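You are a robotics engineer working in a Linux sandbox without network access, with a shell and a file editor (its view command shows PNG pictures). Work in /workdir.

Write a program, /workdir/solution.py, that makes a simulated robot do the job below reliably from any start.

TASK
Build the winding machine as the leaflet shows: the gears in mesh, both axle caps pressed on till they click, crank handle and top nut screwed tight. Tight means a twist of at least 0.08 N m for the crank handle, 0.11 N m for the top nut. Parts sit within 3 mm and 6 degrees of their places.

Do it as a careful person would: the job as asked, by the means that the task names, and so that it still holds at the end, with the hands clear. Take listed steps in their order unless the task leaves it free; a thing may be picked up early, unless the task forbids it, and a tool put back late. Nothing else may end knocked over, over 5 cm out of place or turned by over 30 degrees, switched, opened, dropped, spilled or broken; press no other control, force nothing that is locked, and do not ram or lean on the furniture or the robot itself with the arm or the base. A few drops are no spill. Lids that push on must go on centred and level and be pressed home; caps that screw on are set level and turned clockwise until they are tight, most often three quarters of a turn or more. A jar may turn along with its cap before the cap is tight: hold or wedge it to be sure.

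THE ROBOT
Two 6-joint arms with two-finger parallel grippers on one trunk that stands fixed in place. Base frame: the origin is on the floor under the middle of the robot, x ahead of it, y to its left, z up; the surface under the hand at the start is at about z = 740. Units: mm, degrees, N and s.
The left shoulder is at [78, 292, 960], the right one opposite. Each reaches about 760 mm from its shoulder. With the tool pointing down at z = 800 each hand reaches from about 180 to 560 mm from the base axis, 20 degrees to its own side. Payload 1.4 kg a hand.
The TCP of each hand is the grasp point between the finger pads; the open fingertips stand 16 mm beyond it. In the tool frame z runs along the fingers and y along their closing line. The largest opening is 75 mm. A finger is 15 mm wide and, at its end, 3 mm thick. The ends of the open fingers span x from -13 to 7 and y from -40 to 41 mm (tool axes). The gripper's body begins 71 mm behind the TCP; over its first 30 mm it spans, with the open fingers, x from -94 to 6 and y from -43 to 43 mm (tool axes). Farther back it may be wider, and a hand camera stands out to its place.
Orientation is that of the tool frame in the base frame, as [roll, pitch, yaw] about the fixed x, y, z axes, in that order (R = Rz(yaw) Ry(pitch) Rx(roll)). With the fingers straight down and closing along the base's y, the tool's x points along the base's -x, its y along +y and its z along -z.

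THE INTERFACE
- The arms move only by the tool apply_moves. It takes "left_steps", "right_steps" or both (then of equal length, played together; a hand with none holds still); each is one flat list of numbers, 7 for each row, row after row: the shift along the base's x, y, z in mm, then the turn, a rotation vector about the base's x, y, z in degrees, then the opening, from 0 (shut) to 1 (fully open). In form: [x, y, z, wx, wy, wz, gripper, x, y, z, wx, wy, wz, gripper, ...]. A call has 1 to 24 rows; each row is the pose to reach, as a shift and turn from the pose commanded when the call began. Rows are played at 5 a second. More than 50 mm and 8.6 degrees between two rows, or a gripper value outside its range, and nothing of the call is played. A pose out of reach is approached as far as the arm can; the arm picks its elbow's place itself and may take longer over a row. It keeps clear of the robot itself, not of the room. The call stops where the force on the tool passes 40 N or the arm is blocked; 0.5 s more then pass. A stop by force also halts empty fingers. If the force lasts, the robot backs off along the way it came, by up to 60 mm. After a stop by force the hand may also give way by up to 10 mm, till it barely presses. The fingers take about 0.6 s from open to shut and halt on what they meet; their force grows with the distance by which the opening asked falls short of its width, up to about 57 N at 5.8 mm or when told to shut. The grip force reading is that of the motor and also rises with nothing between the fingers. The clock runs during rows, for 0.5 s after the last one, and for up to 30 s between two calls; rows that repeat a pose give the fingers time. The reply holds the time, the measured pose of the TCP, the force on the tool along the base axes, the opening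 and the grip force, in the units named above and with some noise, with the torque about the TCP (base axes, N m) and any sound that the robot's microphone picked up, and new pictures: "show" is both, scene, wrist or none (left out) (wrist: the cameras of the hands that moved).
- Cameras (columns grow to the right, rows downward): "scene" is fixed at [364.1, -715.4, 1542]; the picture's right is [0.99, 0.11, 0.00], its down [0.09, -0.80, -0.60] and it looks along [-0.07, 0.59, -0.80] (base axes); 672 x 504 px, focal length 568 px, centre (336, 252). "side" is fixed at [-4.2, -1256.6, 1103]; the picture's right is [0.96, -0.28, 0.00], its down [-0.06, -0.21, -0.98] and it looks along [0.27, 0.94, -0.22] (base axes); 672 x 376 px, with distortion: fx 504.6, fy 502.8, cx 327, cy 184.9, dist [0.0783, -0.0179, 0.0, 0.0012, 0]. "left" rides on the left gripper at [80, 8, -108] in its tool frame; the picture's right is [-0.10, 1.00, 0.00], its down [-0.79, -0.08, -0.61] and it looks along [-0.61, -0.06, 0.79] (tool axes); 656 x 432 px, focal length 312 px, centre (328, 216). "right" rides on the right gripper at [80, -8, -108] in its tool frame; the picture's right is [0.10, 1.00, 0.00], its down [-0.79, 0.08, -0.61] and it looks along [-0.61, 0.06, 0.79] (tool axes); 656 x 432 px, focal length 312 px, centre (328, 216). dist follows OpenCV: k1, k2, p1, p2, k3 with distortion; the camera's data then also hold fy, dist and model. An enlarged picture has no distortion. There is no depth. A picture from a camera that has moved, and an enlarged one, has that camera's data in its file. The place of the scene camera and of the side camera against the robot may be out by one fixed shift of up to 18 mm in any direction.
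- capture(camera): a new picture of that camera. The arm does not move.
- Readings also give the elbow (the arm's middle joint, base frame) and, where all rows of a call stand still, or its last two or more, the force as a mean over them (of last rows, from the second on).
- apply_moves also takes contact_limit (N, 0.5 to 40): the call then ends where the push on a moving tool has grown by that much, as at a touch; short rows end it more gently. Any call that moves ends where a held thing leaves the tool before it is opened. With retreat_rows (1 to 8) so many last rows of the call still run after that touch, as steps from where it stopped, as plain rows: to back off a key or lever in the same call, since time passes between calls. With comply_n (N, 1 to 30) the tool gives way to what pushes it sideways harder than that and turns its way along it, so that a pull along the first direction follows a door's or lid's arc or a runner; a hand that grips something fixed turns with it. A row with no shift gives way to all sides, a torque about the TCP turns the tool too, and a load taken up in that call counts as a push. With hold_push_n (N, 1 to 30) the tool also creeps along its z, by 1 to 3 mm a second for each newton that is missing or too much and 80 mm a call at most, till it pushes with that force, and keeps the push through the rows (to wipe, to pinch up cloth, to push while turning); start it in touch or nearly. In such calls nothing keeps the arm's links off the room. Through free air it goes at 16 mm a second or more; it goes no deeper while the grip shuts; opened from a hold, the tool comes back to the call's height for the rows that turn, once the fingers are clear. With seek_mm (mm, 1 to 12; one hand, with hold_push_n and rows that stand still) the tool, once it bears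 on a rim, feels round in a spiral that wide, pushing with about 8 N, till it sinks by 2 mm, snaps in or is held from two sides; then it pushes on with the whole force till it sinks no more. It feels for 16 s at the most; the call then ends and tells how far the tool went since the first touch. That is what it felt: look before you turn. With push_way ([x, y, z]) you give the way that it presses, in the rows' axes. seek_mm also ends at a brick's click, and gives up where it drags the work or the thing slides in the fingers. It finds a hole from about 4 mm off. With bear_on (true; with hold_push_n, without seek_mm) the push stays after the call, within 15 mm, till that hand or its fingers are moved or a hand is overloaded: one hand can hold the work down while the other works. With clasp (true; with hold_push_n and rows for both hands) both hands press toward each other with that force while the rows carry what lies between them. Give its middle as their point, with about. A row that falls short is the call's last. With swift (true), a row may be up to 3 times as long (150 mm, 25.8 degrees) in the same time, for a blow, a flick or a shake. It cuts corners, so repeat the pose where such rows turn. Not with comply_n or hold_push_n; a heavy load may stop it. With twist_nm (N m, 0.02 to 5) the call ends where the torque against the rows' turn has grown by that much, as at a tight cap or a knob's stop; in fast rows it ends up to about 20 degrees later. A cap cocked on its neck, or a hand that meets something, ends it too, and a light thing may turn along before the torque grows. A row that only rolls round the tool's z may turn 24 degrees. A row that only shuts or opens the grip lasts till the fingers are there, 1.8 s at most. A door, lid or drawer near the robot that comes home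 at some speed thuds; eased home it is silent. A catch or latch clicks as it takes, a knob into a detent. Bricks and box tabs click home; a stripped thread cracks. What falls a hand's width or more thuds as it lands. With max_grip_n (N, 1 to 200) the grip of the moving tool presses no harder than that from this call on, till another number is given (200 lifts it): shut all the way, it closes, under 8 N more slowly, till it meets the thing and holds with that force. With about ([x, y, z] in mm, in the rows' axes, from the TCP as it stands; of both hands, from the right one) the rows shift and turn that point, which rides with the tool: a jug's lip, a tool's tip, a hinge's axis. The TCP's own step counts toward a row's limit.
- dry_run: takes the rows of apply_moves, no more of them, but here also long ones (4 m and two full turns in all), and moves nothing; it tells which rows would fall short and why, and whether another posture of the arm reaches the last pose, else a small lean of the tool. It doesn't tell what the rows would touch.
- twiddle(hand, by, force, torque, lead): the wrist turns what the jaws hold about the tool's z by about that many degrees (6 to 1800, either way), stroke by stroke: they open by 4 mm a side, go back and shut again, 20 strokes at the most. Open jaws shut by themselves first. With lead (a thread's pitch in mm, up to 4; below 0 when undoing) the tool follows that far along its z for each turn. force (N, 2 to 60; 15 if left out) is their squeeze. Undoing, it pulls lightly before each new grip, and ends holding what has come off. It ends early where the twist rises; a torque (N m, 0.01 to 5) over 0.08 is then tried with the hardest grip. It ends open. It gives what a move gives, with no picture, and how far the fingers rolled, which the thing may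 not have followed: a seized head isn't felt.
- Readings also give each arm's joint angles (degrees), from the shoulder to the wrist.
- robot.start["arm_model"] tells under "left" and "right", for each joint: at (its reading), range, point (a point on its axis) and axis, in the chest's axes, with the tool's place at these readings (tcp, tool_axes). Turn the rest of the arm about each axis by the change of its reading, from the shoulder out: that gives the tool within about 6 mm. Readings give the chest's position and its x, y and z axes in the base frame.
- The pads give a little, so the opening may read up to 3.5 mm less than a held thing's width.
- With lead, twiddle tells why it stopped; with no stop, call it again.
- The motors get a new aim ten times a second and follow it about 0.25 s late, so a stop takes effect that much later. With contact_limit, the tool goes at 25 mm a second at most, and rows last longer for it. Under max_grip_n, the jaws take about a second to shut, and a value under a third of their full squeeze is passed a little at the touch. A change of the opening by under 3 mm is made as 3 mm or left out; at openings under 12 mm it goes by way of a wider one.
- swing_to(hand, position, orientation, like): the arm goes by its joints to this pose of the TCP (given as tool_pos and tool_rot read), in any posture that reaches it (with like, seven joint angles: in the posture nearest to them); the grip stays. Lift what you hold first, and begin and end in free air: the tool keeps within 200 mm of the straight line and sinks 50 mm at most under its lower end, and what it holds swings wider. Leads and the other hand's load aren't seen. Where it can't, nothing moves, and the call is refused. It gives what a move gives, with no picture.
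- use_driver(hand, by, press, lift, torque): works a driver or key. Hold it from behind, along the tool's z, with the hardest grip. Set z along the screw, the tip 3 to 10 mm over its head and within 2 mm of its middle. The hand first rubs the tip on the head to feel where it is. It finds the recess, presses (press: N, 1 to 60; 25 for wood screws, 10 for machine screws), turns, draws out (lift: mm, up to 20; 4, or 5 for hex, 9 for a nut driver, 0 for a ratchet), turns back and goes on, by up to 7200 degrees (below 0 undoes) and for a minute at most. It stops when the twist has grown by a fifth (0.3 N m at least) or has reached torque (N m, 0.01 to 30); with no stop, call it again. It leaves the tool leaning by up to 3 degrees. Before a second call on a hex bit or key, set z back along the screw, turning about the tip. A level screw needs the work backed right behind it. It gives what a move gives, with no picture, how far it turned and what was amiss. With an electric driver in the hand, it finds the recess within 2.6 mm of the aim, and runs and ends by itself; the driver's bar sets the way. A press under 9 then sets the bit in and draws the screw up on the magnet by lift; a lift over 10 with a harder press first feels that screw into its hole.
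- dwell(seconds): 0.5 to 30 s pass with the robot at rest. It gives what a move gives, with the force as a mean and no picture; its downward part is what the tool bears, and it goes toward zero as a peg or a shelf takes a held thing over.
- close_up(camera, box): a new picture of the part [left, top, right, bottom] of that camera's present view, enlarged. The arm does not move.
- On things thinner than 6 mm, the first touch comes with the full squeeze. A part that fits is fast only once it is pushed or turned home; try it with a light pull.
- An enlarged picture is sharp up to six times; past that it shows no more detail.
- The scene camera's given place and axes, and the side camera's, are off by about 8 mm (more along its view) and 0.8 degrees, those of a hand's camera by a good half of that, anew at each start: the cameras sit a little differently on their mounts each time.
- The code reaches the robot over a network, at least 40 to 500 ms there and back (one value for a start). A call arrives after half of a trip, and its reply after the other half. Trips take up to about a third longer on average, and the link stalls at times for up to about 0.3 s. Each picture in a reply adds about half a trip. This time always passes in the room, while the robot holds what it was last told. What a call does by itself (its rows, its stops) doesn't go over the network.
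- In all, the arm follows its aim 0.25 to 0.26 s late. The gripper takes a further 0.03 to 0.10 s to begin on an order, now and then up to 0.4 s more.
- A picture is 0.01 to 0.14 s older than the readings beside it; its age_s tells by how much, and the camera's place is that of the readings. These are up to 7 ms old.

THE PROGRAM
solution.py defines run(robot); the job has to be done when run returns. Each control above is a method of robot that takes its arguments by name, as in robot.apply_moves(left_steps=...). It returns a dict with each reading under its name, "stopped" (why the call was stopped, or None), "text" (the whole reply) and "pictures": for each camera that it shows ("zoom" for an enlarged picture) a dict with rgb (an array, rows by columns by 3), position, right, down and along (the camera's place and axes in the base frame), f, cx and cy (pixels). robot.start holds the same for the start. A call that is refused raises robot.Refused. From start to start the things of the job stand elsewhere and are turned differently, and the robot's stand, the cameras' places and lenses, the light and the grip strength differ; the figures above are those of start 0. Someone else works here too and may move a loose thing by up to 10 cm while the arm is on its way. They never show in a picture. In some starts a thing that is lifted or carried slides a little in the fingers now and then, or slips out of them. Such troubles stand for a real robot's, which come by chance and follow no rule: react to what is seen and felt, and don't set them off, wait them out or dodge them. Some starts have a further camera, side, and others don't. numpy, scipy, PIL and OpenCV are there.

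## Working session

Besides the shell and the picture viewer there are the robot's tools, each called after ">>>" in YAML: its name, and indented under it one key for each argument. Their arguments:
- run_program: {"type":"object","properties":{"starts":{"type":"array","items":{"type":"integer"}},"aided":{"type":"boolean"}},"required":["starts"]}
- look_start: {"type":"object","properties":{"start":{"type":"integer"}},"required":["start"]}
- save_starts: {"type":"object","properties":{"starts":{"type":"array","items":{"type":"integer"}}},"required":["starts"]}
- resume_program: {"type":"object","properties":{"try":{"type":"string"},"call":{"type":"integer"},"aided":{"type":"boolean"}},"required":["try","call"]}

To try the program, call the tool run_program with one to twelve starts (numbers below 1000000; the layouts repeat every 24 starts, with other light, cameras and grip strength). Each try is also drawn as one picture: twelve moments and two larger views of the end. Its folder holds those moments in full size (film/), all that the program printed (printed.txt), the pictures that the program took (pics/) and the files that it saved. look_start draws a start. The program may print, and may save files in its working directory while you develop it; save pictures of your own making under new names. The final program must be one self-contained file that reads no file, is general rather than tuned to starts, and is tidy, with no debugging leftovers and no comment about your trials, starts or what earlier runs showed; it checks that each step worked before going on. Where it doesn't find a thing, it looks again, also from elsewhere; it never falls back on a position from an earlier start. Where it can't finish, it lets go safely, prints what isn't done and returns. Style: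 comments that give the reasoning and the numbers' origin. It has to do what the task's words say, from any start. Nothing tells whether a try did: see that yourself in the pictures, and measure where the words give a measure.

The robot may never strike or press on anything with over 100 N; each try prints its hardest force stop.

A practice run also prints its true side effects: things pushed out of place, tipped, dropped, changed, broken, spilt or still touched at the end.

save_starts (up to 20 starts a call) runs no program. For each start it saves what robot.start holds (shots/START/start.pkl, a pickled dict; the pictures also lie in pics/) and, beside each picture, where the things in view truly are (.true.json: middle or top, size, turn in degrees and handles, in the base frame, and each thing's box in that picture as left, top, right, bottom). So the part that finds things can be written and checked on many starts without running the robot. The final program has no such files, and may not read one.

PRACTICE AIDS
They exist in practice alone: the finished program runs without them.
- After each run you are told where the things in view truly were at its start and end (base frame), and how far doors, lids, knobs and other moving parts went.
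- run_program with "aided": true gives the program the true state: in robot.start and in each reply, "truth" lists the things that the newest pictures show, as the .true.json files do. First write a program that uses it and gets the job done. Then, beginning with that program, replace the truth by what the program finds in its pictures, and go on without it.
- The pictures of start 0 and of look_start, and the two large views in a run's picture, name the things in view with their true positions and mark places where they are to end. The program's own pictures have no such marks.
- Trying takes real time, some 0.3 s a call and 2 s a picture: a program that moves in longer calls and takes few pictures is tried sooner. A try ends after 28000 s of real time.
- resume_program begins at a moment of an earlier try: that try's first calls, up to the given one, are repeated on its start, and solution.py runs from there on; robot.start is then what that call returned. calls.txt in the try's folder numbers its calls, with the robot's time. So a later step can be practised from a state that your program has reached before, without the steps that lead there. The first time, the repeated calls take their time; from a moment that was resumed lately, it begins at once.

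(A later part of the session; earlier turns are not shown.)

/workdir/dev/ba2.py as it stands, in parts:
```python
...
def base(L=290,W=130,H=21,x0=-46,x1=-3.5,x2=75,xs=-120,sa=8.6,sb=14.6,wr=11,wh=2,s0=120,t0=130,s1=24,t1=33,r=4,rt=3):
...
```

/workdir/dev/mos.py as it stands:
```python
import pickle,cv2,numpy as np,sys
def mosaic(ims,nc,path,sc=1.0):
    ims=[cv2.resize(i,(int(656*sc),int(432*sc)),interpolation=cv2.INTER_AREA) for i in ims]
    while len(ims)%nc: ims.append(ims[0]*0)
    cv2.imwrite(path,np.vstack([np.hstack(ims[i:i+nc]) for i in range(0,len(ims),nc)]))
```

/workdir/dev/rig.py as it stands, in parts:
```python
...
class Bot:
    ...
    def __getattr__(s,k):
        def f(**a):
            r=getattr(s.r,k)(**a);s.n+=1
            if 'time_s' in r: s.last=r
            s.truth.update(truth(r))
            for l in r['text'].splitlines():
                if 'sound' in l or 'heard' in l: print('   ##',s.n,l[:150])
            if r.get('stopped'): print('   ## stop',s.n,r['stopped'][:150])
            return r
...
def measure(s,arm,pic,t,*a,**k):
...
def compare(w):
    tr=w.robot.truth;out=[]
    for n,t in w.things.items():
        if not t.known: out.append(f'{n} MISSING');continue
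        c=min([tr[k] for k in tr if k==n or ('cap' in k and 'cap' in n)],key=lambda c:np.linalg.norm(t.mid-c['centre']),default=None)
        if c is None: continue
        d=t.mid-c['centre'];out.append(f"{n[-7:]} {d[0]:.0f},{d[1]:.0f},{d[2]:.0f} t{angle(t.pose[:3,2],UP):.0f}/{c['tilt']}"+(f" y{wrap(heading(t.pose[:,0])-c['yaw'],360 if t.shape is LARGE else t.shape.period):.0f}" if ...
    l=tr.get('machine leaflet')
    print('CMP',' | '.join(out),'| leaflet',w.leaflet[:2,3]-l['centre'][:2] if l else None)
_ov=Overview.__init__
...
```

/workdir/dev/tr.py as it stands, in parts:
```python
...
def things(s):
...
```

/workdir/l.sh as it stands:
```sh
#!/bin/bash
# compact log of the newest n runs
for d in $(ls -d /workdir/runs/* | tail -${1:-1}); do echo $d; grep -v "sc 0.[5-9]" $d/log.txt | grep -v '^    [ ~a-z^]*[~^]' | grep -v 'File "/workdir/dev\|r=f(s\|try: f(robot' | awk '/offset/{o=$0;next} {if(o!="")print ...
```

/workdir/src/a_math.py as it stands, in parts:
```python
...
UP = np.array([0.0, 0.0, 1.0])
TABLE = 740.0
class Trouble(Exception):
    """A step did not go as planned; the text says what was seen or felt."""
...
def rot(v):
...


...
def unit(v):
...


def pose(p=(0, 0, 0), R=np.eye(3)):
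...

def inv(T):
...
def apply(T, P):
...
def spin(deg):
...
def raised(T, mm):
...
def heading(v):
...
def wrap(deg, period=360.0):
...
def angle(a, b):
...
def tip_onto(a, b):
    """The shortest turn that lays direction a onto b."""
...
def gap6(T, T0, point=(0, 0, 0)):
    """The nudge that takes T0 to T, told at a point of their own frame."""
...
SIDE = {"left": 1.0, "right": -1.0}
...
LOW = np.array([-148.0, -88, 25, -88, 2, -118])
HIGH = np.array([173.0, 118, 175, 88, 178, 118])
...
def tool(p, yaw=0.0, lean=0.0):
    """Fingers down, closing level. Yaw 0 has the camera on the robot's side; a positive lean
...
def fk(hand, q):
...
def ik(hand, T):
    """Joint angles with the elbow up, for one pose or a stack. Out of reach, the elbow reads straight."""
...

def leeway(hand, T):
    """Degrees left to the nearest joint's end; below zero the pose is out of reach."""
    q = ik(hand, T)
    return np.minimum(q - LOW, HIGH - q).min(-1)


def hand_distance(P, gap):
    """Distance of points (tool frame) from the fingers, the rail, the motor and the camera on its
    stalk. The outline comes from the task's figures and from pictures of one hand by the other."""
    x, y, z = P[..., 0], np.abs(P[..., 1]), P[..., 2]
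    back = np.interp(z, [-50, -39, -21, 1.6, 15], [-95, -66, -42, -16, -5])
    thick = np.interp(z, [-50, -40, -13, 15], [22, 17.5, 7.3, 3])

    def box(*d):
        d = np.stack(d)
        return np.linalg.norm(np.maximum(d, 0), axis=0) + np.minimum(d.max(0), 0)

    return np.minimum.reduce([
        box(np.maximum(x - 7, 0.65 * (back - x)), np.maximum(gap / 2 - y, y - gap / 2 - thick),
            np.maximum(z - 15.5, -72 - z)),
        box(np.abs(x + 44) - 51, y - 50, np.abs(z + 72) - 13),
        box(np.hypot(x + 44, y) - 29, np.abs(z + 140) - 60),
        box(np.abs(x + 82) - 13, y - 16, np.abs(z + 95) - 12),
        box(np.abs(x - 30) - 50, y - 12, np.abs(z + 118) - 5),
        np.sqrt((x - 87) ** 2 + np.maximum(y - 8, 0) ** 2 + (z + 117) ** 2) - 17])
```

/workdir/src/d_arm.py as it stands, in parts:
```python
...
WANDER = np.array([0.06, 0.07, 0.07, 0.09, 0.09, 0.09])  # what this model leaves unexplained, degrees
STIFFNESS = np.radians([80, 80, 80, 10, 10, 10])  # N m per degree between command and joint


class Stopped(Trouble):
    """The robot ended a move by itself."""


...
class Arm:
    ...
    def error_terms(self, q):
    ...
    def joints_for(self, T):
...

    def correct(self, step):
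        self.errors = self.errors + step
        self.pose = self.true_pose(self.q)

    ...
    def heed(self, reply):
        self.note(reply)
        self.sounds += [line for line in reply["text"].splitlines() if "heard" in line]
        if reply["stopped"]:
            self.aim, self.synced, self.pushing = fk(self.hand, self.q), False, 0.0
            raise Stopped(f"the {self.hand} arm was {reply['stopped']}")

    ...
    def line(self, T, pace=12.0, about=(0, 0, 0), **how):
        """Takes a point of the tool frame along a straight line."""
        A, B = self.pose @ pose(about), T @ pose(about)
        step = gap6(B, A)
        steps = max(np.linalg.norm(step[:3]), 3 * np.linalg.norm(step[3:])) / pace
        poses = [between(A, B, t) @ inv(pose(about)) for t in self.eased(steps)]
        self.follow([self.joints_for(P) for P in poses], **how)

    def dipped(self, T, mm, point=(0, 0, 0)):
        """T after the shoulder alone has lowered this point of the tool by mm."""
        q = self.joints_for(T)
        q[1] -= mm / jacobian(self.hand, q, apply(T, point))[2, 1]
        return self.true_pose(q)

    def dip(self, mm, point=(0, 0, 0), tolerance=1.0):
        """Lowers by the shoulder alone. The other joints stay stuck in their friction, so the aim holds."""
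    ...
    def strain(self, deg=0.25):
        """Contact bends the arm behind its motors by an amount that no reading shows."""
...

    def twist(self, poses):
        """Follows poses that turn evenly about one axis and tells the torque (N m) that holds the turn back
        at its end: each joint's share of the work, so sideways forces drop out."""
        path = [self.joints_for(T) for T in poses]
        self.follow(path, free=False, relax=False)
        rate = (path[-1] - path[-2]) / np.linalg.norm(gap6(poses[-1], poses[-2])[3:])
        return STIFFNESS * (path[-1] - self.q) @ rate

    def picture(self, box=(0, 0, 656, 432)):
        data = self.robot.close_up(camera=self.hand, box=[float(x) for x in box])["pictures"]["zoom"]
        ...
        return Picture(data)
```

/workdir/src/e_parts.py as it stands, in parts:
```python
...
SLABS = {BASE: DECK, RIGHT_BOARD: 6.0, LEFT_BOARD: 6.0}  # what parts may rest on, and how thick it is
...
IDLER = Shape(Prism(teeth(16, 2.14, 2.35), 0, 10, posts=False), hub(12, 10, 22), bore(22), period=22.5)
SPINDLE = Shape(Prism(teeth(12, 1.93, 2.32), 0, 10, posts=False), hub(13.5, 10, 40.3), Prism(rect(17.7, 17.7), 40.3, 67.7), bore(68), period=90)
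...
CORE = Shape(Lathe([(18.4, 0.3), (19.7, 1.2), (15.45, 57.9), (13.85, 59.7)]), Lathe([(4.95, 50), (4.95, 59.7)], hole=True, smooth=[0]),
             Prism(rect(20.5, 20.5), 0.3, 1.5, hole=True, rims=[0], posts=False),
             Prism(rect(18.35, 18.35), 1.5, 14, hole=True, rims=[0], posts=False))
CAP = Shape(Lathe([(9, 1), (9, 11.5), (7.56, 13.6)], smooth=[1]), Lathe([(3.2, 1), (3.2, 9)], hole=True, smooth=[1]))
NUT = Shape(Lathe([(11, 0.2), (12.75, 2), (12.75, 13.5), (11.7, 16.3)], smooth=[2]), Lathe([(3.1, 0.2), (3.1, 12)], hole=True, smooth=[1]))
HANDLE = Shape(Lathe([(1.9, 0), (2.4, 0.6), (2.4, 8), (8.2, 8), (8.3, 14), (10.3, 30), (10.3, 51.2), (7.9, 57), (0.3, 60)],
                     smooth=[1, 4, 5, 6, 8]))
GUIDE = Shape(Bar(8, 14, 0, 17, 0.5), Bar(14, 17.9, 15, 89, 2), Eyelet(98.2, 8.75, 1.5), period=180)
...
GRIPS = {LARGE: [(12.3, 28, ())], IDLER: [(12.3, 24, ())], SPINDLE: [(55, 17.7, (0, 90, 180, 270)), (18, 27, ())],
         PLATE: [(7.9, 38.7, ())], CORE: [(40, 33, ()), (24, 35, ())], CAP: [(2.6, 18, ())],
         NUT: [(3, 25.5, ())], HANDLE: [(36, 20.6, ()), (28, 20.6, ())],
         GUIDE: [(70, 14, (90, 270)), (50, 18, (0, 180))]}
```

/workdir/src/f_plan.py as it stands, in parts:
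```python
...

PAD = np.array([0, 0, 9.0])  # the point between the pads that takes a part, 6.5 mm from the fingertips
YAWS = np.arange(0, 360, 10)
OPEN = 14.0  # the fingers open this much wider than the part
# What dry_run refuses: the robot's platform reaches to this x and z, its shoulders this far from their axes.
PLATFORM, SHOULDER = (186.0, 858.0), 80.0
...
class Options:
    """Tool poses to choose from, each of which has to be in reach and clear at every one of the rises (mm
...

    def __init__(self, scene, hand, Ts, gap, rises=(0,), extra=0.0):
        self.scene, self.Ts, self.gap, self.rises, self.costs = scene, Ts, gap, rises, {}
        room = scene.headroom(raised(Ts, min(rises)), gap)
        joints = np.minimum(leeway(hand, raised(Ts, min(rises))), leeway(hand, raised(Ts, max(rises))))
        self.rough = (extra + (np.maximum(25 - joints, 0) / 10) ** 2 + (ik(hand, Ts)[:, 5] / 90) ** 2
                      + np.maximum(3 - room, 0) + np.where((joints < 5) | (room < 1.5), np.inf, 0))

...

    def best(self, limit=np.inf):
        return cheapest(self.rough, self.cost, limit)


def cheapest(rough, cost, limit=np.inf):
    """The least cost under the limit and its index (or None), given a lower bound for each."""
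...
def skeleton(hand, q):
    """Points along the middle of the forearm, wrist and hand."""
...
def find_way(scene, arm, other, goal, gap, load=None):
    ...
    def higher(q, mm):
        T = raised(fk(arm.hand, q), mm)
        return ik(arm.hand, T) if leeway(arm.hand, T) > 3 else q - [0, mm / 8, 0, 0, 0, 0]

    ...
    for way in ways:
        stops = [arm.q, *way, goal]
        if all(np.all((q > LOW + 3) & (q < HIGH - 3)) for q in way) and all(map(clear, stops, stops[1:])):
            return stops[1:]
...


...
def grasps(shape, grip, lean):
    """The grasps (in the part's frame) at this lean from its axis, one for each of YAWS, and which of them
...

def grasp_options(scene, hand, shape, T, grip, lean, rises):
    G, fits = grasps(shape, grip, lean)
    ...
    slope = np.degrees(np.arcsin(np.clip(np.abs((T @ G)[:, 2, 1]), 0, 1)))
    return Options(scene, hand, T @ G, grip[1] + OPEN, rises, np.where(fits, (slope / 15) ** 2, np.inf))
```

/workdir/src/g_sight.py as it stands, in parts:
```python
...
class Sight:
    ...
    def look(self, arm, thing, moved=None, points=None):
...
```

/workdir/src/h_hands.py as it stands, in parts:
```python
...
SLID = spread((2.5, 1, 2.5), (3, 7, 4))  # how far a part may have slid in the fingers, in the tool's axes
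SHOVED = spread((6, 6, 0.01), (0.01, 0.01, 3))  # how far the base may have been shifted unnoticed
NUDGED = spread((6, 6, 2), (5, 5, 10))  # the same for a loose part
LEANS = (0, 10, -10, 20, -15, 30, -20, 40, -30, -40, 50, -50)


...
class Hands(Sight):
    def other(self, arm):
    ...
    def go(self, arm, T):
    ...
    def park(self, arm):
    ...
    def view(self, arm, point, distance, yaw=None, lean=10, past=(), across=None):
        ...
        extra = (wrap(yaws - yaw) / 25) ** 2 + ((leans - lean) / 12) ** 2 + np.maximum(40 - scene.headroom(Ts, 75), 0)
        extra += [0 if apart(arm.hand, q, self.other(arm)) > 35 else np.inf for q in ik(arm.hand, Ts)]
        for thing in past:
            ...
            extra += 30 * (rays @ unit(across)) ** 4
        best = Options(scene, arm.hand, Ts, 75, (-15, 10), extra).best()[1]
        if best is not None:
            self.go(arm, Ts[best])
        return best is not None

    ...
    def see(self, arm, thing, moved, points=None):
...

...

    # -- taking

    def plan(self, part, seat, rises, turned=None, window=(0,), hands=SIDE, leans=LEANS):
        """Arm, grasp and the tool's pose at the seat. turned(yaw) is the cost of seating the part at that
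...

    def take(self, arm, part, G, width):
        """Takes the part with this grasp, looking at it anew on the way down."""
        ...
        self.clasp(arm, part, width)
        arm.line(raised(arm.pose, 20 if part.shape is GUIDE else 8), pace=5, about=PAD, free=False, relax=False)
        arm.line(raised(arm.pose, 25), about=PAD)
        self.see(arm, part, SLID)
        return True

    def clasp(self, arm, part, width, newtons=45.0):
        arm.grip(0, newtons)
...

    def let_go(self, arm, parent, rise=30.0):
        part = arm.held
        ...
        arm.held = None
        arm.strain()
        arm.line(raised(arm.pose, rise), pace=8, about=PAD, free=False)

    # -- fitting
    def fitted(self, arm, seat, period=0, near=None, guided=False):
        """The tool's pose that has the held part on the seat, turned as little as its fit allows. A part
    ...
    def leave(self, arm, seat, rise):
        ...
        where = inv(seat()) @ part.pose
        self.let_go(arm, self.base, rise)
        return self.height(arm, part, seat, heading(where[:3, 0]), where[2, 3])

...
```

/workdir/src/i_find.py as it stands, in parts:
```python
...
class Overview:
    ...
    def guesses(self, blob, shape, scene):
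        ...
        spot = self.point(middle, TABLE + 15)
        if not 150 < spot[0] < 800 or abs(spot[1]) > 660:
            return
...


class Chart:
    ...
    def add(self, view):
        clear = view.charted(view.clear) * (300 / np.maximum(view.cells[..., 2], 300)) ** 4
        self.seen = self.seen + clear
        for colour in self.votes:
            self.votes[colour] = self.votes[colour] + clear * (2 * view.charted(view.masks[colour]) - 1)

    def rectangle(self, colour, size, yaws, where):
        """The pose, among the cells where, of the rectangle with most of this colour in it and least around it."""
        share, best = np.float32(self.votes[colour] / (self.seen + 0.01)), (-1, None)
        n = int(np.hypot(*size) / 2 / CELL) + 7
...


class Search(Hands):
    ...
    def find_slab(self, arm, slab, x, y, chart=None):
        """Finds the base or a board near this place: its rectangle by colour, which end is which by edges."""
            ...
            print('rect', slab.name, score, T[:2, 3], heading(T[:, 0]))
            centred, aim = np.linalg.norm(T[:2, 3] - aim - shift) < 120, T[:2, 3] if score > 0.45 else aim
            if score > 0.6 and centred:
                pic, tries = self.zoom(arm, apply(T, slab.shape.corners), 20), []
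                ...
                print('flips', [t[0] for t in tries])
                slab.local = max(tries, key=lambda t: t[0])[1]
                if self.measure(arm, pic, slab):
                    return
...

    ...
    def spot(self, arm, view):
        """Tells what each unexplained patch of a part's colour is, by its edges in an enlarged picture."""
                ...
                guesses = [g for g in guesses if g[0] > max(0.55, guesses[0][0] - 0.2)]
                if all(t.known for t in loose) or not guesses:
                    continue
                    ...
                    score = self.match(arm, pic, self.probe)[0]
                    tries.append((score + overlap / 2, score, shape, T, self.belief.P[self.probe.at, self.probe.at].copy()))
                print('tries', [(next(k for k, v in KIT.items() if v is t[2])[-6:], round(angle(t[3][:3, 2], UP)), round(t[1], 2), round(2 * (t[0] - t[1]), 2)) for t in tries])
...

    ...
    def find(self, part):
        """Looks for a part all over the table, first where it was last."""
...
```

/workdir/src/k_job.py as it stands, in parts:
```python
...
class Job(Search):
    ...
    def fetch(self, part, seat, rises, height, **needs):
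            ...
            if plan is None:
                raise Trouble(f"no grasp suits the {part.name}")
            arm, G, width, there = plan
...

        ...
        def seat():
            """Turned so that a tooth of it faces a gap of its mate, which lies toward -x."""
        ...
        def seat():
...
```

```bash
cd /workdir; ./l.sh 3 330
```

```text
/workdir/runs/033_start10
rect base 0.6775217 [ 516. -124.] 4.0
rect base 0.84133744 [ 508. -124.] 4.0
flips [0.38299264570067837, 0.7691491599481763]
== checkpoint 21  t=39 real=28 cpu=9
Traceback (most recent call last):
  File "solution.py", line 6, in run
    try: w.survey()
  File "/workdir/src/i_find.py", line 240, in survey
    view = self.overview(arm, spot[0], y / 2 + spot[1] * SIDE[arm.hand])
  File "/workdir/src/i_find.py", line 148, in overview
    if any(self.view(arm, np.array([x, y, TABLE]), mm, -25 * SIDE[arm.hand], 0) for mm in (distance, 280)):
  File "/workdir/src/i_find.py", line 148, in <genexpr>
    if any(self.view(arm, np.array([x, y, TABLE]), mm, -25 * SIDE[arm.hand], 0) for mm in (distance, 280)):
  File "/workdir/src/h_hands.py", line 55, in view
    self.go(arm, Ts[best])
  File "/workdir/src/h_hands.py", line 28, in go
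    arm.travel(q)
  File "/workdir/src/d_arm.py", line 176, in travel
    self.follow([self.q + t * (q - self.q) for t in self.eased(steps)])
  File "/workdir/src/d_arm.py", line 156, in follow
    raise Stopped(f"the {self.hand} arm fell {short:.0f} mm short")
d_arm.Stopped: the right arm fell 42 mm short

During handling of the above exception, another exception occurred:

Traceback (most recent call last):
  File "solution.py", line 7, in run
    finally: mark(w);compare(w)
TypeError: 'NoneType' object is not subscriptable
/workdir/runs/033_start17
rect base 0.44376227 [296. -96.] 0.0
rect base 0.44484234 [296. -96.] 0.0
rect base 0.44579837 [296. -96.] 176.0
rect base 0.4456198 [296. -96.] 176.0
rect base 0.5975931 [296. -96.] 176.0
rect base 0.6187075 [296. -96.] 0.0
rect base 0.79921556 [ 296. -100.] 0.0
== checkpoint 23  t=36 real=24 cpu=4
Traceback (most recent call last):
  File "solution.py", line 6, in run
    try: w.survey()
  File "/workdir/src/i_find.py", line 234, in survey
    self.find_slab(self.arms["right"], self.base, 420, -20)
  File "/workdir/src/i_find.py", line 174, in find_slab
    raise Trouble(f"the {slab.name} is not to be seen")
a_math.Trouble: the base is not to be seen

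During handling of the above exception, another exception occurred:

Traceback (most recent call last):
  File "solution.py", line 7, in run
    finally: mark(w);compare(w)
TypeError: 'NoneType' object is not subscriptable
/workdir/runs/033_start6
rect base 0.59146917 [ 444. -136.] 68.00000000000001
rect base 0.6703475 [ 444. -136.] 64.0
flips [0.8360980497219977, 0.49530167434585004]
tries [('handle', 84, 0.18, 0.67), ('handle', 96, 0.16, 0.66)]
tries [(' guide', 90, 0.39, 0.75), ('handle', 96, 0.15, 0.73), ('handle', 84, 0.14, 0.73), ('r gear', 10, 0.11, 0.55)]
tries [(' guide', 0, 0.66, 0.66), ('e gear', 0, 0.27, 0.56), ('e gear', 12, 0.27, 0.56)]
tries [(' plate', 0, 0.73, 0.97)]
tries [('st cap', 90, 0.7, 0.92), ('st cap', 180, 0.76, 0.91), ('st cap', 0, 0.62, 0.89), ('st cap', 22, 0.6, 0.88)]
tries [('handle', 84, 0.14, 0.8), ('handle', 96, 0.11, 0.79)]
tries [('handle', 84, 0.14, 0.68), ('handle', 96, 0.13, 0.68)]
tries [('handle', 84, 0.11, 0.59)]
tries [(' guide', 90, 0.23, 0.72), ('handle', 96, 0.15, 0.69), ('handle', 84, 0.14, 0.69)]
tries [('e gear', 0, 0.85, 0.94)]
insert [0.02 0.03 0.24]
tries [('handle', 96, 0.85, 0.94), ('handle', 84, 0.85, 0.91), (' guide', 0, 0.29, 0.77)]
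tries [('st cap', 90, 0.57, 0.9), ('st cap', 22, 0.84, 0.89), ('st cap', 180, 0.62, 0.89), ('st cap', 0, 0.84, 0.88)]
tries [('op nut', 15, 0.7, 0.61), ('op nut', 90, 0.42, 0.59)]
tries [('e gear', 12, 0.08, 0.72), ('g core', 12, 0.14, 0.69), ('e gear', 0, 0.07, 0.62), ('g core', 0, 0.11, 0.62), ('e gear', 100, 0.08, 0.61), ('g core', 180, 0.13, 0.61)]
tries [('r gear', 10, 0.87, 0.92), ('r gear', 0, 0.86, 0.9), ('r gear', 180, 0.92, 0.84), ('e gear', 12, 0.23, 0.79), ('g core', 12, 0.26, 0.79), ('g core', 180, 0.24, 0.77)]
tries [('e gear', 0, 0.78, 0.91), ('g core', 0, 0.32, 0.9), ('g core', 12, 0.33, 0.84), ('e gear', 12, 0.78, 0.8), ('g core', 180, 0.3, 0.79), ('g core', 94, 0.27, 0.74)]
rect right board 0.7147067 [ 456. -424.] 92.0
flips [0.772537949029656, 0.7965990836062615]
tries [('g core', 94, 0.27, 0.78), ('e gear', 100, 0.5, 0.75), ('r gear', 10, 0.24, 0.75), ('r gear', 180, 0.28, 0.71), ('r gear', 0, 0.26, 0.71), (' guide', 90, 0.24, 0.66)]
tries [(' guide', 0, 0.81, 0.88)]
tries [('g core', 12, 0.55, 0.94), ('e gear', 12, 0.13, 0.89), ('g core', 94, 0.17, 0.89), ('e gear', 100, 0.16, 0.84), ('g core', 0, 0.54, 0.8), ('g core', 180, 0.16, 0.8)]
rect left board 0.6979962 [464. 184.] 88.0
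flips [0.7285885429378449, 0.7610663244839264]
leaflet 0.58895844 [ 660. -120.] -3.0000000000000004
== checkpoint 65  t=116 real=123 cpu=60
CMP base 2,3,-0 t0/0 y-0 | t board 2,2,-0 t0/0 y1 | t board 2,6,-1 t0/0 y-0 | le gear 4,1,-1 t1/0 y0 | er gear 5,0,-11 t168/12 y1 | ge gear 3,1,-4 t1/0 y0 | rst cap 4,1,-3 t179/180 | ond cap 6,0,0 t1/0 | n plate 2,6,-4 t0/0 y0 | ng core -0,6,0 t11/12 | top nut -1,-1,-5 t2/0 |  handle 1,0,3 t88/88 | n guide 8,27,-10 t4/0 y4 | lea
```

```bash
cd /workdir; tail -3 runs/033_start10/calls.txt | cut -c1-300; ls runs/033_start17/d*; ls runs/033_start6/d* | tr '\n' ' ' | sed 's#runs/033_start6/##g'; python3 - <<'E'
import sys,glob,cv2;sys.path.insert(0,'dev')
from mos import mosaic
fs=sorted(glob.glob('runs/033_start17/d*over.jpg'))[::2]+sorted(glob.glob('runs/033_start6/d*over.jpg'))[2:8]+sorted(glob.glob('runs/033_start6/d*cap.jpg'))
mosaic([cv2.imread(f) for f in fs],4,'v/m.jpg',.68)
E
```

```text
19 34.3 s close_up
20 38.3 s apply_moves
21 39.4 s apply_moves
runs/033_start17/d0003gers.jpg
runs/033_start17/d0006gers.jpg
runs/033_start17/d0009over.jpg
runs/033_start17/d0011over.jpg
runs/033_start17/d0013over.jpg
runs/033_start17/d0015over.jpg
runs/033_start17/d0017over.jpg
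runs/033_start17/d0019over.jpg
runs/033_start17/d0023over.jpg
d0003gers.jpg d0006gers.jpg d0008over.jpg d0010over.jpg d0011base.jpg d0013base.jpg d0015base.jpg d0017base.jpg d0019base.jpg d0021over.jpg d0024uide.jpg d0025late.jpg d0027over.jpg d0028cap.jpg d0033gear.jpg d0034ndle.jpg d0036over.jpg d0037cap.jpg d0038nut.jpg d0040gear.jpg d0041gear.jpg d0043over.jpg d0044oard.jpg d0047base.jpg d0049base.jpg d0051base.jpg d0053base.jpg d0055over.jpg d0058over.jpg d0060core.jpg d0062over.jpg d0064over.jpg d0065oard.jpg 
```

View /workdir/v/m.jpg

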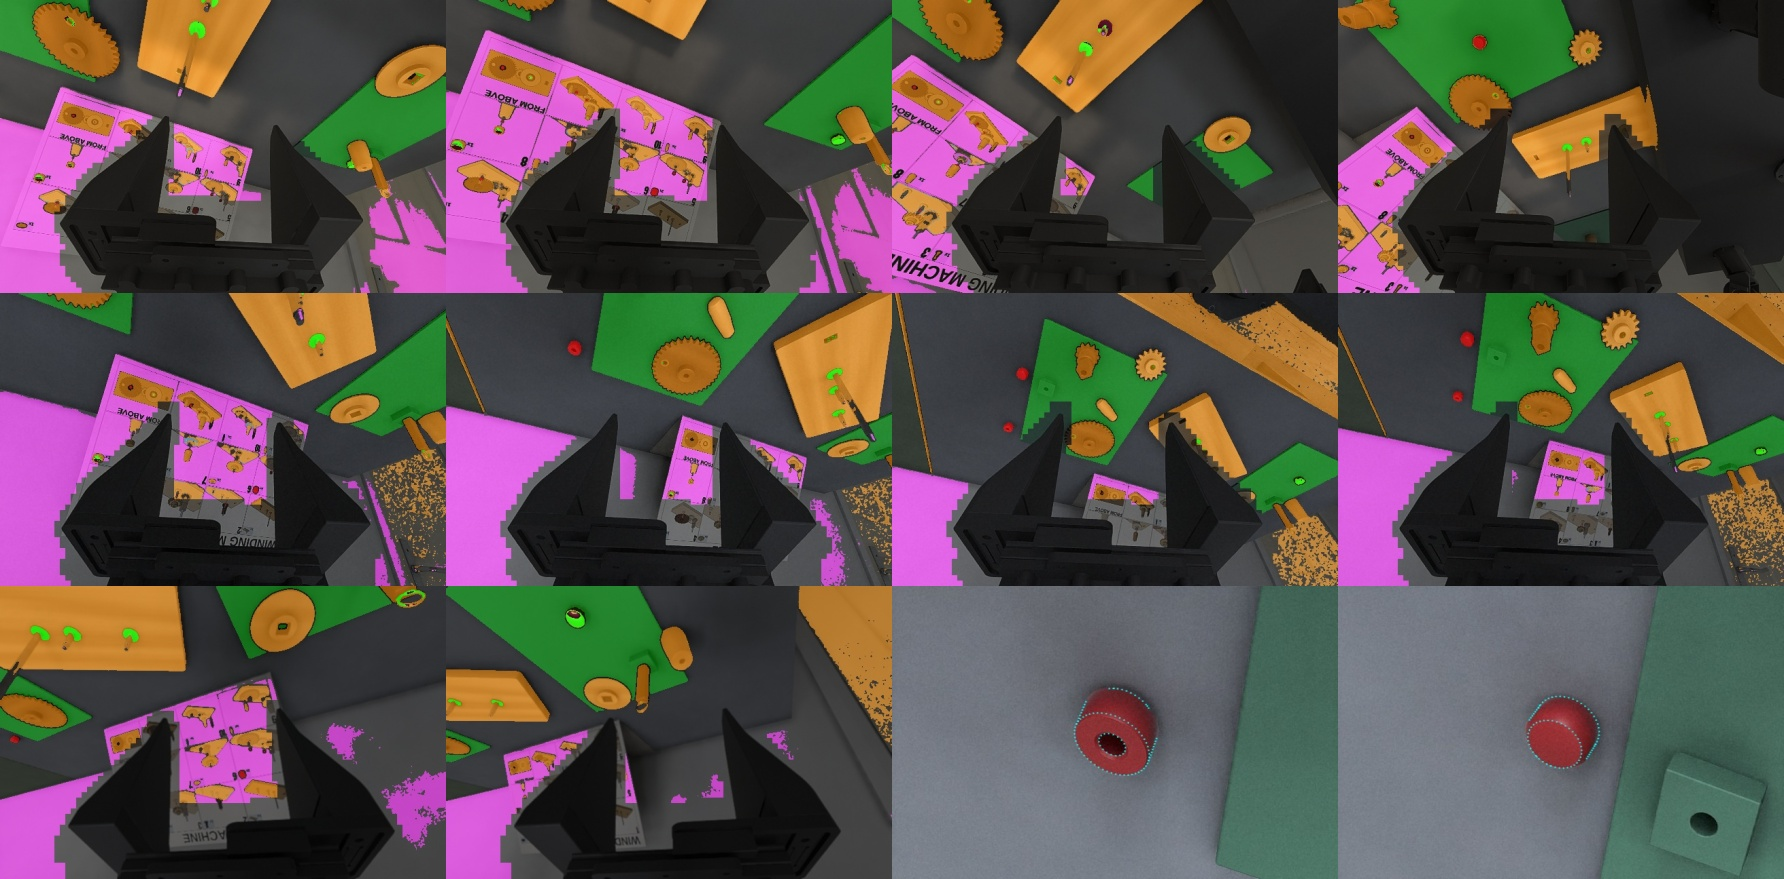

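```bash
cd /workdir; python3 - <<'E'
s=open('dev/rig.py').read()
s=s.replace("w.leaflet[:2,3]-l['centre'][:2] if l else None","w.leaflet[:2,3]-l['centre'][:2] if l and w.leaflet is not None else None")
s+='''
_follow=Arm.follow
def follow(s,path,*a,**k):
    q=s.q
    try: _follow(s,path,*a,**k)
    except Stopped as e: print('FOLLOW',s.robot.n,e,'from',q,'to',path[-1],'at',s.q,s.reply[s.hand+'_joint angles'],s.pose[:3,3],s.reply[s.hand+'_force']);raise
Arm.follow=follow
'''
s=s.replace("if 'sound' in l or 'heard' in l:","if 'sound' in l or 'heard' in l or 'short' in l or 'reach' in l or 'clear' in l:")
open('dev/rig.py','w').write(s)
s=open('src/i_find.py').read()
s=s.replace("if score > 0.45 else aim","if score > 0.3 else aim").replace("if score > 0.6 and centred:","if score > 0.4 and centred:")
s=s.replace("""                slab.local = max(tries, key=lambda t: t[0])[1]
                if self.measure(arm, pic, slab):""","""                score, slab.local = max(tries, key=lambda t: t[0])
                if score > 0.55 and self.measure(arm, pic, slab):""")
s=s.replace("""        self.seen = self.seen + clear
        for colour in self.votes:
            self.votes[colour] = self.votes[colour] + clear""","""        # Later pictures count more, since things may have been moved.
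        self.seen = 0.5 * self.seen + clear
        for colour in self.votes:
            self.votes[colour] = 0.5 * self.votes[colour] + clear""").replace("(self.seen + 0.01)","(self.seen + 1e-4)")
open('src/i_find.py','w').write(s)
E
```

```text
(no output)
```

>>> run_program:
  starts: [10]
  aided: true

```text
start 10: the program ran to its end; ended at 42 s after 21 calls; force stops 0; side effects: none; picture: runs/034_start10/film.png
truly, at the start (base frame, mm): machine base middle [523.0, -115.0, 816.0], turned -178.0 degrees; large gear middle [577.0, -271.0, 757.0], turned 91.0 degrees; idler gear middle [423.0, -453.0, 756.0], turned -78.0 degrees; spindle gear middle [455.0, -293.0, 780.0], turned -153.0 degrees; yarn plate middle [717.0, 207.0, 754.0], turned -165.0 degrees; winding core middle [533.0, 343.0, 776.0], turned -126.0 degrees; yarn guide middle [644.0, 294.0, 801.0], turned -2.0 degrees; axle cap middle [432.0, -351.0, 753.0], turned 162.0 degrees; axle cap middle [496.0, -504.0, 750.0], turned 28.0 degrees; crank handle middle [678.0, -468.0, 755.0], turned -70.0 degrees; top nut middle [488.0, 120.0, 752.0], turned -1.0 degrees; machine parts board middle [582.0, 235.0, 751.0], turned -92.0 degrees; gear board middle [566.0, -385.0, 749.0], turned -90.0 degrees
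truly, at the end (base frame, mm): machine base middle [523.0, -115.0, 816.0], turned -178.0 degrees; large gear middle [577.0, -271.0, 757.0], turned 91.0 degrees; idler gear middle [423.0, -453.0, 756.0], turned -78.0 degrees; spindle gear middle [455.0, -293.0, 780.0], turned -153.0 degrees; yarn plate middle [717.0, 207.0, 754.0], turned -165.0 degrees; winding core middle [533.0, 343.0, 776.0], turned -126.0 degrees; yarn guide middle [644.0, 294.0, 801.0], turned -2.0 degrees; axle cap middle [432.0, -351.0, 753.0], turned 162.0 degrees; axle cap middle [496.0, -504.0, 750.0], turned 28.0 degrees; crank handle middle [678.0, -468.0, 755.0], turned -70.0 degrees; top nut middle [488.0, 120.0, 752.0], turned -1.0 degrees; gear board middle [566.0, -385.0, 749.0], turned -90.0 degrees; machine leaflet middle [832.0, -127.0, 873.0], turned -89.0 degrees; machine parts board middle [582.0, 235.0, 751.0], turned -92.0 degrees
EXC Stopped('the right arm fell 48 mm short') ['view:55', 'go:28', 'travel:176', 'follow:143', 'follow:156']
```

```bash
cd /workdir; ./l.sh 1 330 | grep -v "File\|^    "
```

```text
/workdir/runs/034_start10
rect base 0.70675766 [ 516. -124.] 4.0
rect base 0.8750022 [ 508. -124.] 4.0
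flips [0.3692378689820416, 0.7803272424356649]
FOLLOW 21 the right arm fell 48 mm short from [  9.6    5.22 117.    29.28  73.3  -29.14] to [ 11.87  60.74  14.45  86.75  87.37 -10.59] at [ 11.77  61.25  22.39  86.22  87.23 -10.73] [11.8, 61.3, 0.0, 22.4, 86.2, 87.2, -10.7] [ 532.37 -202.21  925.61] [3.6, 0.6, 0.2]
== checkpoint 21  t=42 real=32 cpu=11
CMP base -3,-2,-0 t0/0 y1 | right board MISSING | left board MISSING | spindle gear MISSING | idler gear MISSING | large gear MISSING | first cap MISSING | second cap MISSING | yarn plate MISSING | winding core MISSING | top nut MISSING | crank handle MISSING | yarn guide MISSING | leaflet None
Traceback (most recent call last):
d_arm.Stopped: the right arm fell 48 mm short
```

```bash
cd /workdir; cp -r src /tmp/src_033; python3 - <<'E'
def sub(f,*pairs):
    s=open(f).read()
    for a,b in zip(pairs[::2],pairs[1::2]):
        assert a in s,(f,a)
        s=s.replace(a,b)
    open(f,'w').write(s)
def cut(f,a,b):
    s=open(f).read();i=s.index(a);j=s.index(b,i);open(f,'w').write(s[:i]+s[j:])
cut('src/a_math.py','def leeway','def hand_distance')
sub('src/a_math.py','def hand_distance','''def leeway(q):
    """Degrees left to the nearest joint's end; below zero the pose is out of reach."""
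    return np.minimum(q - LOW, HIGH - q).min(-1)


def hand_distance''')
sub('src/d_arm.py','''    def correct(self, step):
        self.errors''','''    def solve(self, Ts):
        """The same for a stack of poses, with the arm taken to sag as it does now."""
        return ik(self.hand, pose(-self.errors[24:]) @ Ts) - self.error_terms(self.q) @ self.errors[:24]

    def correct(self, step):
        self.errors''',
'''        self.follow([self.joints_for(P) for P in poses], **how)
''','''        self.follow([self.joints_for(P) for P in poses], **how)

    def rise(self, mm, pace=8.0):
        """Straight up, or as far as the arm reaches."""
        heights = np.linspace(0, mm, int(mm / 5) + 2)
        reached = np.cumprod(leeway(self.solve(np.array([raised(self.pose, z) for z in heights[1:]]))) > -3)
        self.line(raised(self.pose, heights[reached.sum()]), pace, PAD, free=False)
''',
'''class Stopped''','''PAD = np.array([0, 0, 9.0])  # the point between the pads that takes a part, 6.5 mm from the fingertips


class Stopped''',
'''            self.aim, self.synced, self.pushing = fk(self.hand, self.q), False, 0.0
''','''            # A stop makes the measured pose the commanded one.
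            self.aim, self.pushing = fk(self.hand, self.q), 0.0
''')
sub('src/d_arm.py','degrees between command and joint' if 0 else 'between command and joint\n\n\nPAD','between command and joint\nPAD')
cut('src/d_arm.py','    def twist','    def picture')
sub('src/d_arm.py','''    def picture''','''    def turn(self, axis, G, start, end, **how):
        """Takes the grasp G round the z axis of a pose, some 8 degrees a row, with a soft start and end."""
        shares = np.cumsum([0.4] + [1] * int(abs(end - start) / 8) + [0.4])
        self.follow([self.joints_for(axis @ spin(start + (end - start) * s / shares[-1]) @ G) for s in shares], **how)

    def picture''')
sub('src/f_plan.py','PAD = np.array([0, 0, 9.0])  # the point between the pads that takes a part, 6.5 mm from the fingertips\n','',
'def __init__(self, scene, hand, Ts, gap, rises=(0,), extra=0.0):','def __init__(self, scene, arm, Ts, gap, rises=(0,), extra=0.0):',
'''        joints = np.minimum(leeway(hand, raised(Ts, min(rises))), leeway(hand, raised(Ts, max(rises))))
''','''        low, high = arm.solve(raised(Ts, min(rises))), arm.solve(raised(Ts, max(rises)))
        joints = np.minimum(leeway(low), leeway(high))
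''','(ik(hand, Ts)[:, 5] / 90)','(low[:, 5] / 90)',
'''    def best(self, limit=np.inf):
        return cheapest(self.rough, self.cost, limit)
''','''    def worst(self, i, window):
        """Where the poses go round an axis in the steps of YAWS: the worst within these steps of the i-th."""
        return max(self.cost((i + k) % len(self.Ts)) for k in window)

    def bound(self, window):
        return np.max([np.roll(self.rough, -k) for k in window], 0)

    def best(self, window=(0,), extra=0.0):
        """The least cost and its pose, or None."""
        extra = np.broadcast_to(extra, len(self.Ts))
        cost, i = cheapest(self.bound(window) + extra, lambda i: self.worst(i, window) + extra[i])
        return cost, None if i is None else self.Ts[i]
''',
'''        T = raised(fk(arm.hand, q), mm)
        return ik(arm.hand, T) if leeway(arm.hand, T) > 3 else q - [0, mm / 8, 0, 0, 0, 0]''',
'''        up = ik(arm.hand, raised(fk(arm.hand, q), mm))
        return up if leeway(up) > 3 else q - [0, mm / 8, 0, 0, 0, 0]''',
'def grasp_options(scene, hand, shape','def grasp_options(scene, arm, shape','Options(scene, hand, T @ G','Options(scene, arm, T @ G',
'all(np.all((q > LOW + 3) & (q < HIGH - 3)) for q in way)','leeway(np.array(way)).min() > 3')
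sub('src/h_hands.py','for q in ik(arm.hand, Ts)]','for q in arm.solve(Ts)]',
'''Options(scene, arm.hand, Ts, 75, (-15, 10), extra).best()[1]
        if best is not None:
            self.go(arm, Ts[best])''','''Options(scene, arm, Ts, 75, (-15, 10), extra).best()[1]
        if best is not None:
            self.go(arm, best)''',
'LEANS = (0, 10, -10, 20, -15, 30, -20, 40, -30, -40, 50, -50)\n','',
'''        arm.line(raised(arm.pose, 20 if part.shape is GUIDE else 8), pace=5, about=PAD, free=False, relax=False)
        arm.line(raised(arm.pose, 25), about=PAD)
''','''        arm.rise(self.engaged(part) + 8, 5)
        arm.rise(25, 12)
''',
'''    def clasp(''','''    def engaged(self, part):
        """How deep the part's foot is on an axle or in a socket."""
        P, foot = self.scene(part).points, part.pose[:3, 3]
        near = np.linalg.norm((P - foot)[:, :2], axis=1) < (20 if part.shape is GUIDE else 4.5)
        return P[near, 2].max(initial=foot[2]) - foot[2]

    def clasp(''',
'''    def let_go(self, arm, parent, rise=30.0):''','''    def let_go(self, arm, parent):''',
'''        arm.strain()
        arm.line(raised(arm.pose, rise), pace=8, about=PAD, free=False)
''','''        arm.strain()
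''',
'''        self.let_go(arm, self.base, rise)
''','''        self.let_go(arm, self.base)
        arm.rise(rise)
''','# -- taking\n\n','# -- taking and letting go\n\n')
cut('src/h_hands.py','    def plan(','    def take(')
sub('src/e_parts.py','''         GUIDE: [(70, 14, (90, 270)), (50, 18, (0, 180))]}''','''         GUIDE: [(70, 14, (90, 270)), (50, 18, (0, 180))]}
# Where one hand holds a part that lies or stands on its head, leaving its top free for the other hand:
# the height of the pads on its axis, and its width there.
HOLDS = {IDLER: (2, 53), SPINDLE: (22, 27), CORE: (14, 37.5), CAP: (3.5, 18), NUT: (4, 25.5), HANDLE: (19, 17.8),
         GUIDE: (35, 17.9)}''')
sub('src/i_find.py','''        if not 150 < spot[0] < 800 or abs(spot[1]) > 660:''','''        if not 150 < spot[0] < 800 or abs(spot[1]) > 660 or np.linalg.norm(spot - self.camera[:3, 3]) > 540:''',
'''                if all(t.known for t in loose) or not guesses:''','''                if all(t.known for t in loose if any(g[1] is t.shape for g in guesses)):''',
'''                    tries.append((score + overlap / 2, score''','''                    # Seen from below a part has fewer edges to miss, so an odd rest pose has to fit clearly better.
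                    odd = angle(T[:3, 2], UP) > 45 and shape is not HANDLE
                    tries.append((score + overlap / 2 - 0.07 * odd, score''')
E
cat > src/j_carry.py <<'E'
from i_find import *

# ---------------------------------------------------------------- getting a part into the right grasp

LEANS = (0, 10, -10, 20, -15, 30, -20, 40, -30, -40, 50, -50)
ABOVE_ALL = TABLE + 175  # the finished machine stands 158 mm high


class Seat:
    """Where a part goes, and what the hand needs there: room at these rises over it, and at the turns in
    window (steps of YAWS). turned(yaw) is the cost of seating the part at that yaw."""

    def __init__(self, place, rises, turned=np.zeros_like, window=(0,)):
        self.place, self.rises, self.turned, self.window = place, rises, turned, window

    def __call__(self):
        return self.place()


@functools.cache
def hand_skin(gap):
    """Points on the hand's surface: 2 mm apart near the fingertips, 10 mm farther back."""
    fine = np.mgrid[-45:9:2, -gap / 2 - 11:gap / 2 + 11:1.5, -20:17:2].reshape(3, -1).T
    coarse = np.mgrid[-100:110:10, -60:61:10, -200:-19:10].reshape(3, -1).T
    return np.vstack([P[(hand_distance(P, gap) < 0.3) & (hand_distance(P, gap) > -depth)]
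                      for P, depth in ((fine, 1.2), (coarse, 10))])


def backed(T, mm):
    return T @ pose([0, 0, -mm])


class Carry(Search):
    def plan(self, part, seat):
        """Cost, arm, grasp and width for taking the part so that the same grasp can seat it."""
        scene, best, limit = self.scene(part), None, np.inf
        turns = seat.turned(wrap(YAWS[None] - YAWS[:, None]))
        for lean in LEANS:
            for rank, grip in enumerate(GRIPS[part.shape]):
                for arm in self.arms.values():
                    take = grasp_options(scene, arm, part.shape, part.pose, grip, lean, (0, 15, 35))
                    put = grasp_options(scene, arm, part.shape, seat(), grip, lean, seat.rises)
                    fixed = turns + (lean / 22) ** 2 + 2 * rank
                    limit, n = cheapest(
                        fixed + take.rough[:, None] + 1.5 * put.bound(seat.window),
                        lambda n: fixed.flat[n] + take.cost(n // 36) + 1.5 * put.worst(n % 36, seat.window), limit)
                    if n is not None:
                        best = arm, inv(part.pose) @ take.Ts[n // 36], grip[1]
        return limit, best

    def any_grasp(self, part, arms):
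        """The easiest way to pick the part up as it lies, whatever comes after."""
        scene, tilt, found = self.scene(part), angle(part.pose[:3, 2], UP), [(np.inf, None)]
        for arm in arms:
            if tilt < 45:
                grips = [(grasp_options(scene, arm, part.shape, part.pose, grip, lean, (0, 15, 35)), grip[1])
                         for grip in GRIPS[part.shape] for lean in LEANS]
            elif part.shape in HOLDS:
                height, width = HOLDS[part.shape]
                Ts = np.array([part.pose @ tool([0, 0, height + higher], yaw, lean) @ pose(-PAD) for higher in (0, -1.5)
                               for yaw in (range(0, 360, 180) if part.shape is GUIDE else YAWS)
                               for lean in ((-120, -105, -90, -75, -60, 60, 75, 90, 105, 120) if tilt < 135
                                            else (180, 165, -165, 150, -150, -135))])
                grips = [(Options(scene, arm, Ts, width + OPEN, (0, 15, 35), (Ts[:, 2, 1] / 0.2) ** 2), width)]
            else:
                grips = []
            for options, width in grips:
                cost, T = options.best(extra=8 * (1 + options.Ts[:, 2, 2]))
                found += [(cost, (arm, inv(part.pose) @ T, width))] if T is not None else []
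        return min(found, key=lambda f: f[0])[1]

    def receptions(self, arm, part, seat):
        """The grasps with which this arm could seat the part, with their costs and widths."""
        scene, turns = self.scene(part), seat.turned(wrap(YAWS[None] - YAWS[:, None]))
        for rank, grip in enumerate(GRIPS[part.shape]):
            for lean in LEANS[:8]:
                put = grasp_options(scene, arm, part.shape, seat(), grip, lean, seat.rises)
                costs = (turns + [put.worst(j, seat.window) for j in range(36)]).min(1) + (lean / 22) ** 2 + 2 * rank
                for G, fits, cost in zip(*grasps(part.shape, grip, lean), costs):
                    if fits and np.isfinite(cost):
                        yield cost, G, grip[1]

    def meeting(self, giver, seat):
        """The giver's pose, and the other hand's grasp and width, for passing the held part on."""
        part, taker, scene = giver.held, self.other(giver), self.scene()
        skin, ranked = apply(inv(part.local), hand_skin(round(giver.gap) + 2)), []
        for cost, G, width in self.receptions(taker, part, seat):
            P = apply(inv(G), skin)
            room = min(hand_distance(P, width).min(), hand_distance(P + [0, 0, 15], width + OPEN).min())
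            if room > 0.5:
                ranked.append((cost + (max(6 - room, 0) / 1.2) ** 2, G, width))
        random, best, limit = np.random.default_rng(0), None, np.inf
        Ts = np.tile(np.eye(4), (20000, 1, 1))
        Ts[:, :3, :3] = Rotation.random(len(Ts), random_state=random).as_matrix()
        Ts[:, :3, 3] = random.uniform([300, -120, ABOVE_ALL + 10], [460, 120, ABOVE_ALL + 130], (len(Ts), 3))
        Ts = Ts[(leeway(giver.solve(Ts)) > 12) & (Ts[:, 1, 2] * SIDE[giver.hand] < 0.1)]
        gives = Options(scene, giver, Ts, 75, (-30,))
        for cost, G, width in sorted(ranked, key=lambda r: r[0])[:24]:
            near, far = (Options(scene, taker, backed(Ts @ part.local @ G, mm), 75, (-30,)) for mm in (0, 100))

            def total(i):
                # Of the skeletons, the forearms and wrists must keep apart; the hands were tested above.
                a, b = (skeleton(arm.hand, arm.solve(T)) for arm, T in ((giver, Ts[i]), (taker, near.Ts[i])))
                room = min(np.linalg.norm(p[:8, None] - q, axis=2).min() for p, q in ((a, b), (b, a)))
                return cost + gives.cost(i) + near.cost(i) + far.cost(i) if room > 125 else np.inf

            limit, i = cheapest(cost + gives.rough + near.rough + far.rough, total, limit)
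            if i is not None:
                best = Ts[i], G, width
        return best

    def hand_over(self, giver, T, G, width):
        part, taker = giver.held, self.other(giver)
        self.go(giver, T)
        self.see(giver, part, SLID)
        taker.grip(width + OPEN + 6)
        self.go(taker, backed(part.pose @ G, 100))
        for mm in (40, 16, 0, 0):
            if mm or np.linalg.norm(gap6(part.pose @ G, taker.pose, PAD)[:3]) > 1.2:
                taker.line(backed(part.pose @ G, mm), 5 + mm / 3, PAD)
                self.see(taker, part, SLID)
        self.clasp(taker, part, width)
        giver.grip(giver.gap + OPEN + 6)
        giver.held = None
        giver.line(backed(giver.pose, 25), 8, free=False)
        taker.line(backed(taker.pose, 70), 20)
        self.see(taker, part, SLID)
        self.park(giver)

    def set_down(self, arm):
        """Puts the held part on a free, level spot toward the middle, upright if it stands and the grasp allows."""
        part, scene = arm.held, self.scene()
        axis, middle = part.local[:3, 2], np.mean([t.pose[:3, 3] for t in self.things.values() if t.shape in SLABS], 0)
        spots = np.mgrid[-120:121:20, -440:441:20, 0:1].reshape(3, -1).T + middle
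        ring = np.array([rot([0, 0, a])[:, 0] for a in range(0, 360, 30)])
        ground = scene.ground(spots[:, None] + ring * (part.shape.radius + 8))
        around = scene.ground(spots[:, None] + ring * (part.shape.radius + 30)).max(1)
        spots[:, 2] = ground[:, 0]
        room = np.linalg.norm(spots[:, None, :2] - scene.points[::4, :2], axis=2).min(1) - part.shape.radius
        costs = (spots[:, 1] / 120) ** 2 + ((spots[:, 0] - 380) / 70) ** 2 + (np.maximum(60 - room, 0) / 12) ** 2
        costs[(np.ptp(ground, axis=1) > 0) | (around > TABLE + 10) | (room < 15)] = np.inf
        chosen = np.argsort(costs)[:30]
        downs = [-axis] * (part.shape not in (HANDLE, GUIDE)) + [unit(UP - axis * axis[2])] * (part.shape in HOLDS) + [axis]
        for down in downs:
            R = tip_onto(tool([0, 0, 0])[:3, :3] @ down, -UP) @ tool([0, 0, 0])[:3, :3]
            P = apply(pose(R=R) @ part.local, part.shape.corners)
            rest = pose(-np.r_[P.mean(0)[:2], P[:, 2].min()], R)
            Ts = np.array([pose(spots[i]) @ spin(yaw) @ rest for i in chosen for yaw in YAWS[::2]])
            T = Options(scene, arm, Ts, arm.gap + OPEN, (0, 40), np.repeat(costs[chosen], 18)).best()[1]
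            if T is not None:
                self.go(arm, raised(T, 40))
                arm.line(raised(T, 6), about=PAD)
                arm.dip(gap6(arm.pose, T, PAD)[2] + 1.5, PAD)
                self.let_go(arm, None)
                arm.rise(60)
                return
        raise Trouble(f"there is no free spot for the {part.name}")

    def obtain(self, part, seat):
        """Gets the part into a grasp that can seat it. One that lies or stands on its head is passed from
        hand to hand; one that no single grasp serves is first moved to an easier spot."""
        for _ in range(6):
            if part.parent is None:
                self.find(part)
            if not part.shape.period and angle(part.pose[:3, 2], UP) > 3:
                # A round part's own yaw is free: chosen so that one of YAWS closes the fingers level.
                part.local = part.local @ spin(heading(part.pose[2, :3]))
            upright = angle(part.pose[:3, 2], UP) < 45
            direct = self.plan(part, seat)[1] if upright else None
            givers = [a for a in self.arms.values() if not upright and any(self.receptions(self.other(a), part, seat))]
            plan = direct or self.any_grasp(part, givers) or self.any_grasp(part, self.arms.values())
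            if plan is None:
                raise Trouble(f"no hand can take the {part.name}")
            arm = plan[0]
            if not self.take(arm, part, *plan[1:]):
                continue
            if direct:
                return arm
            meeting = arm in givers and self.meeting(arm, seat)
            if meeting:
                self.hand_over(arm, *meeting)
                return self.other(arm)
            self.set_down(arm)
        raise Trouble(f"no grasp suits the {part.name}")

    def bring(self, arm, seat, height):
        """Takes the held part to this height over its seat, checking from above that the base is still there."""
        for _ in range(3):
            Ts = np.array([seat() @ spin(yaw) @ inv(arm.held.local) for yaw in YAWS])
            T = Options(self.scene(), arm, Ts, arm.gap + OPEN, seat.rises).best(seat.window, seat.turned(wrap(YAWS)))[1]
            if T is None:
                break
            heights = [z for z in np.arange(height, ABOVE_ALL - seat()[2, 3], 10) if leeway(arm.solve(raised(T, z))) > 8]
            self.go(arm, raised(T, max(heights, default=height)))
            self.see(arm, arm.held, SLID)
            if self.look(arm, self.base, SHOVED):
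                if heights:
                    self.go(arm, raised(self.fitted(arm, seat(), 0, T), height))
                return T
            self.find_slab(self.other(arm), self.base, *self.base.pose[:2, 3])
            self.park(self.other(arm))
        raise Trouble(f"the {arm.held.name} can't be brought to its place in this grasp")
E
```

```text
(no output)
```

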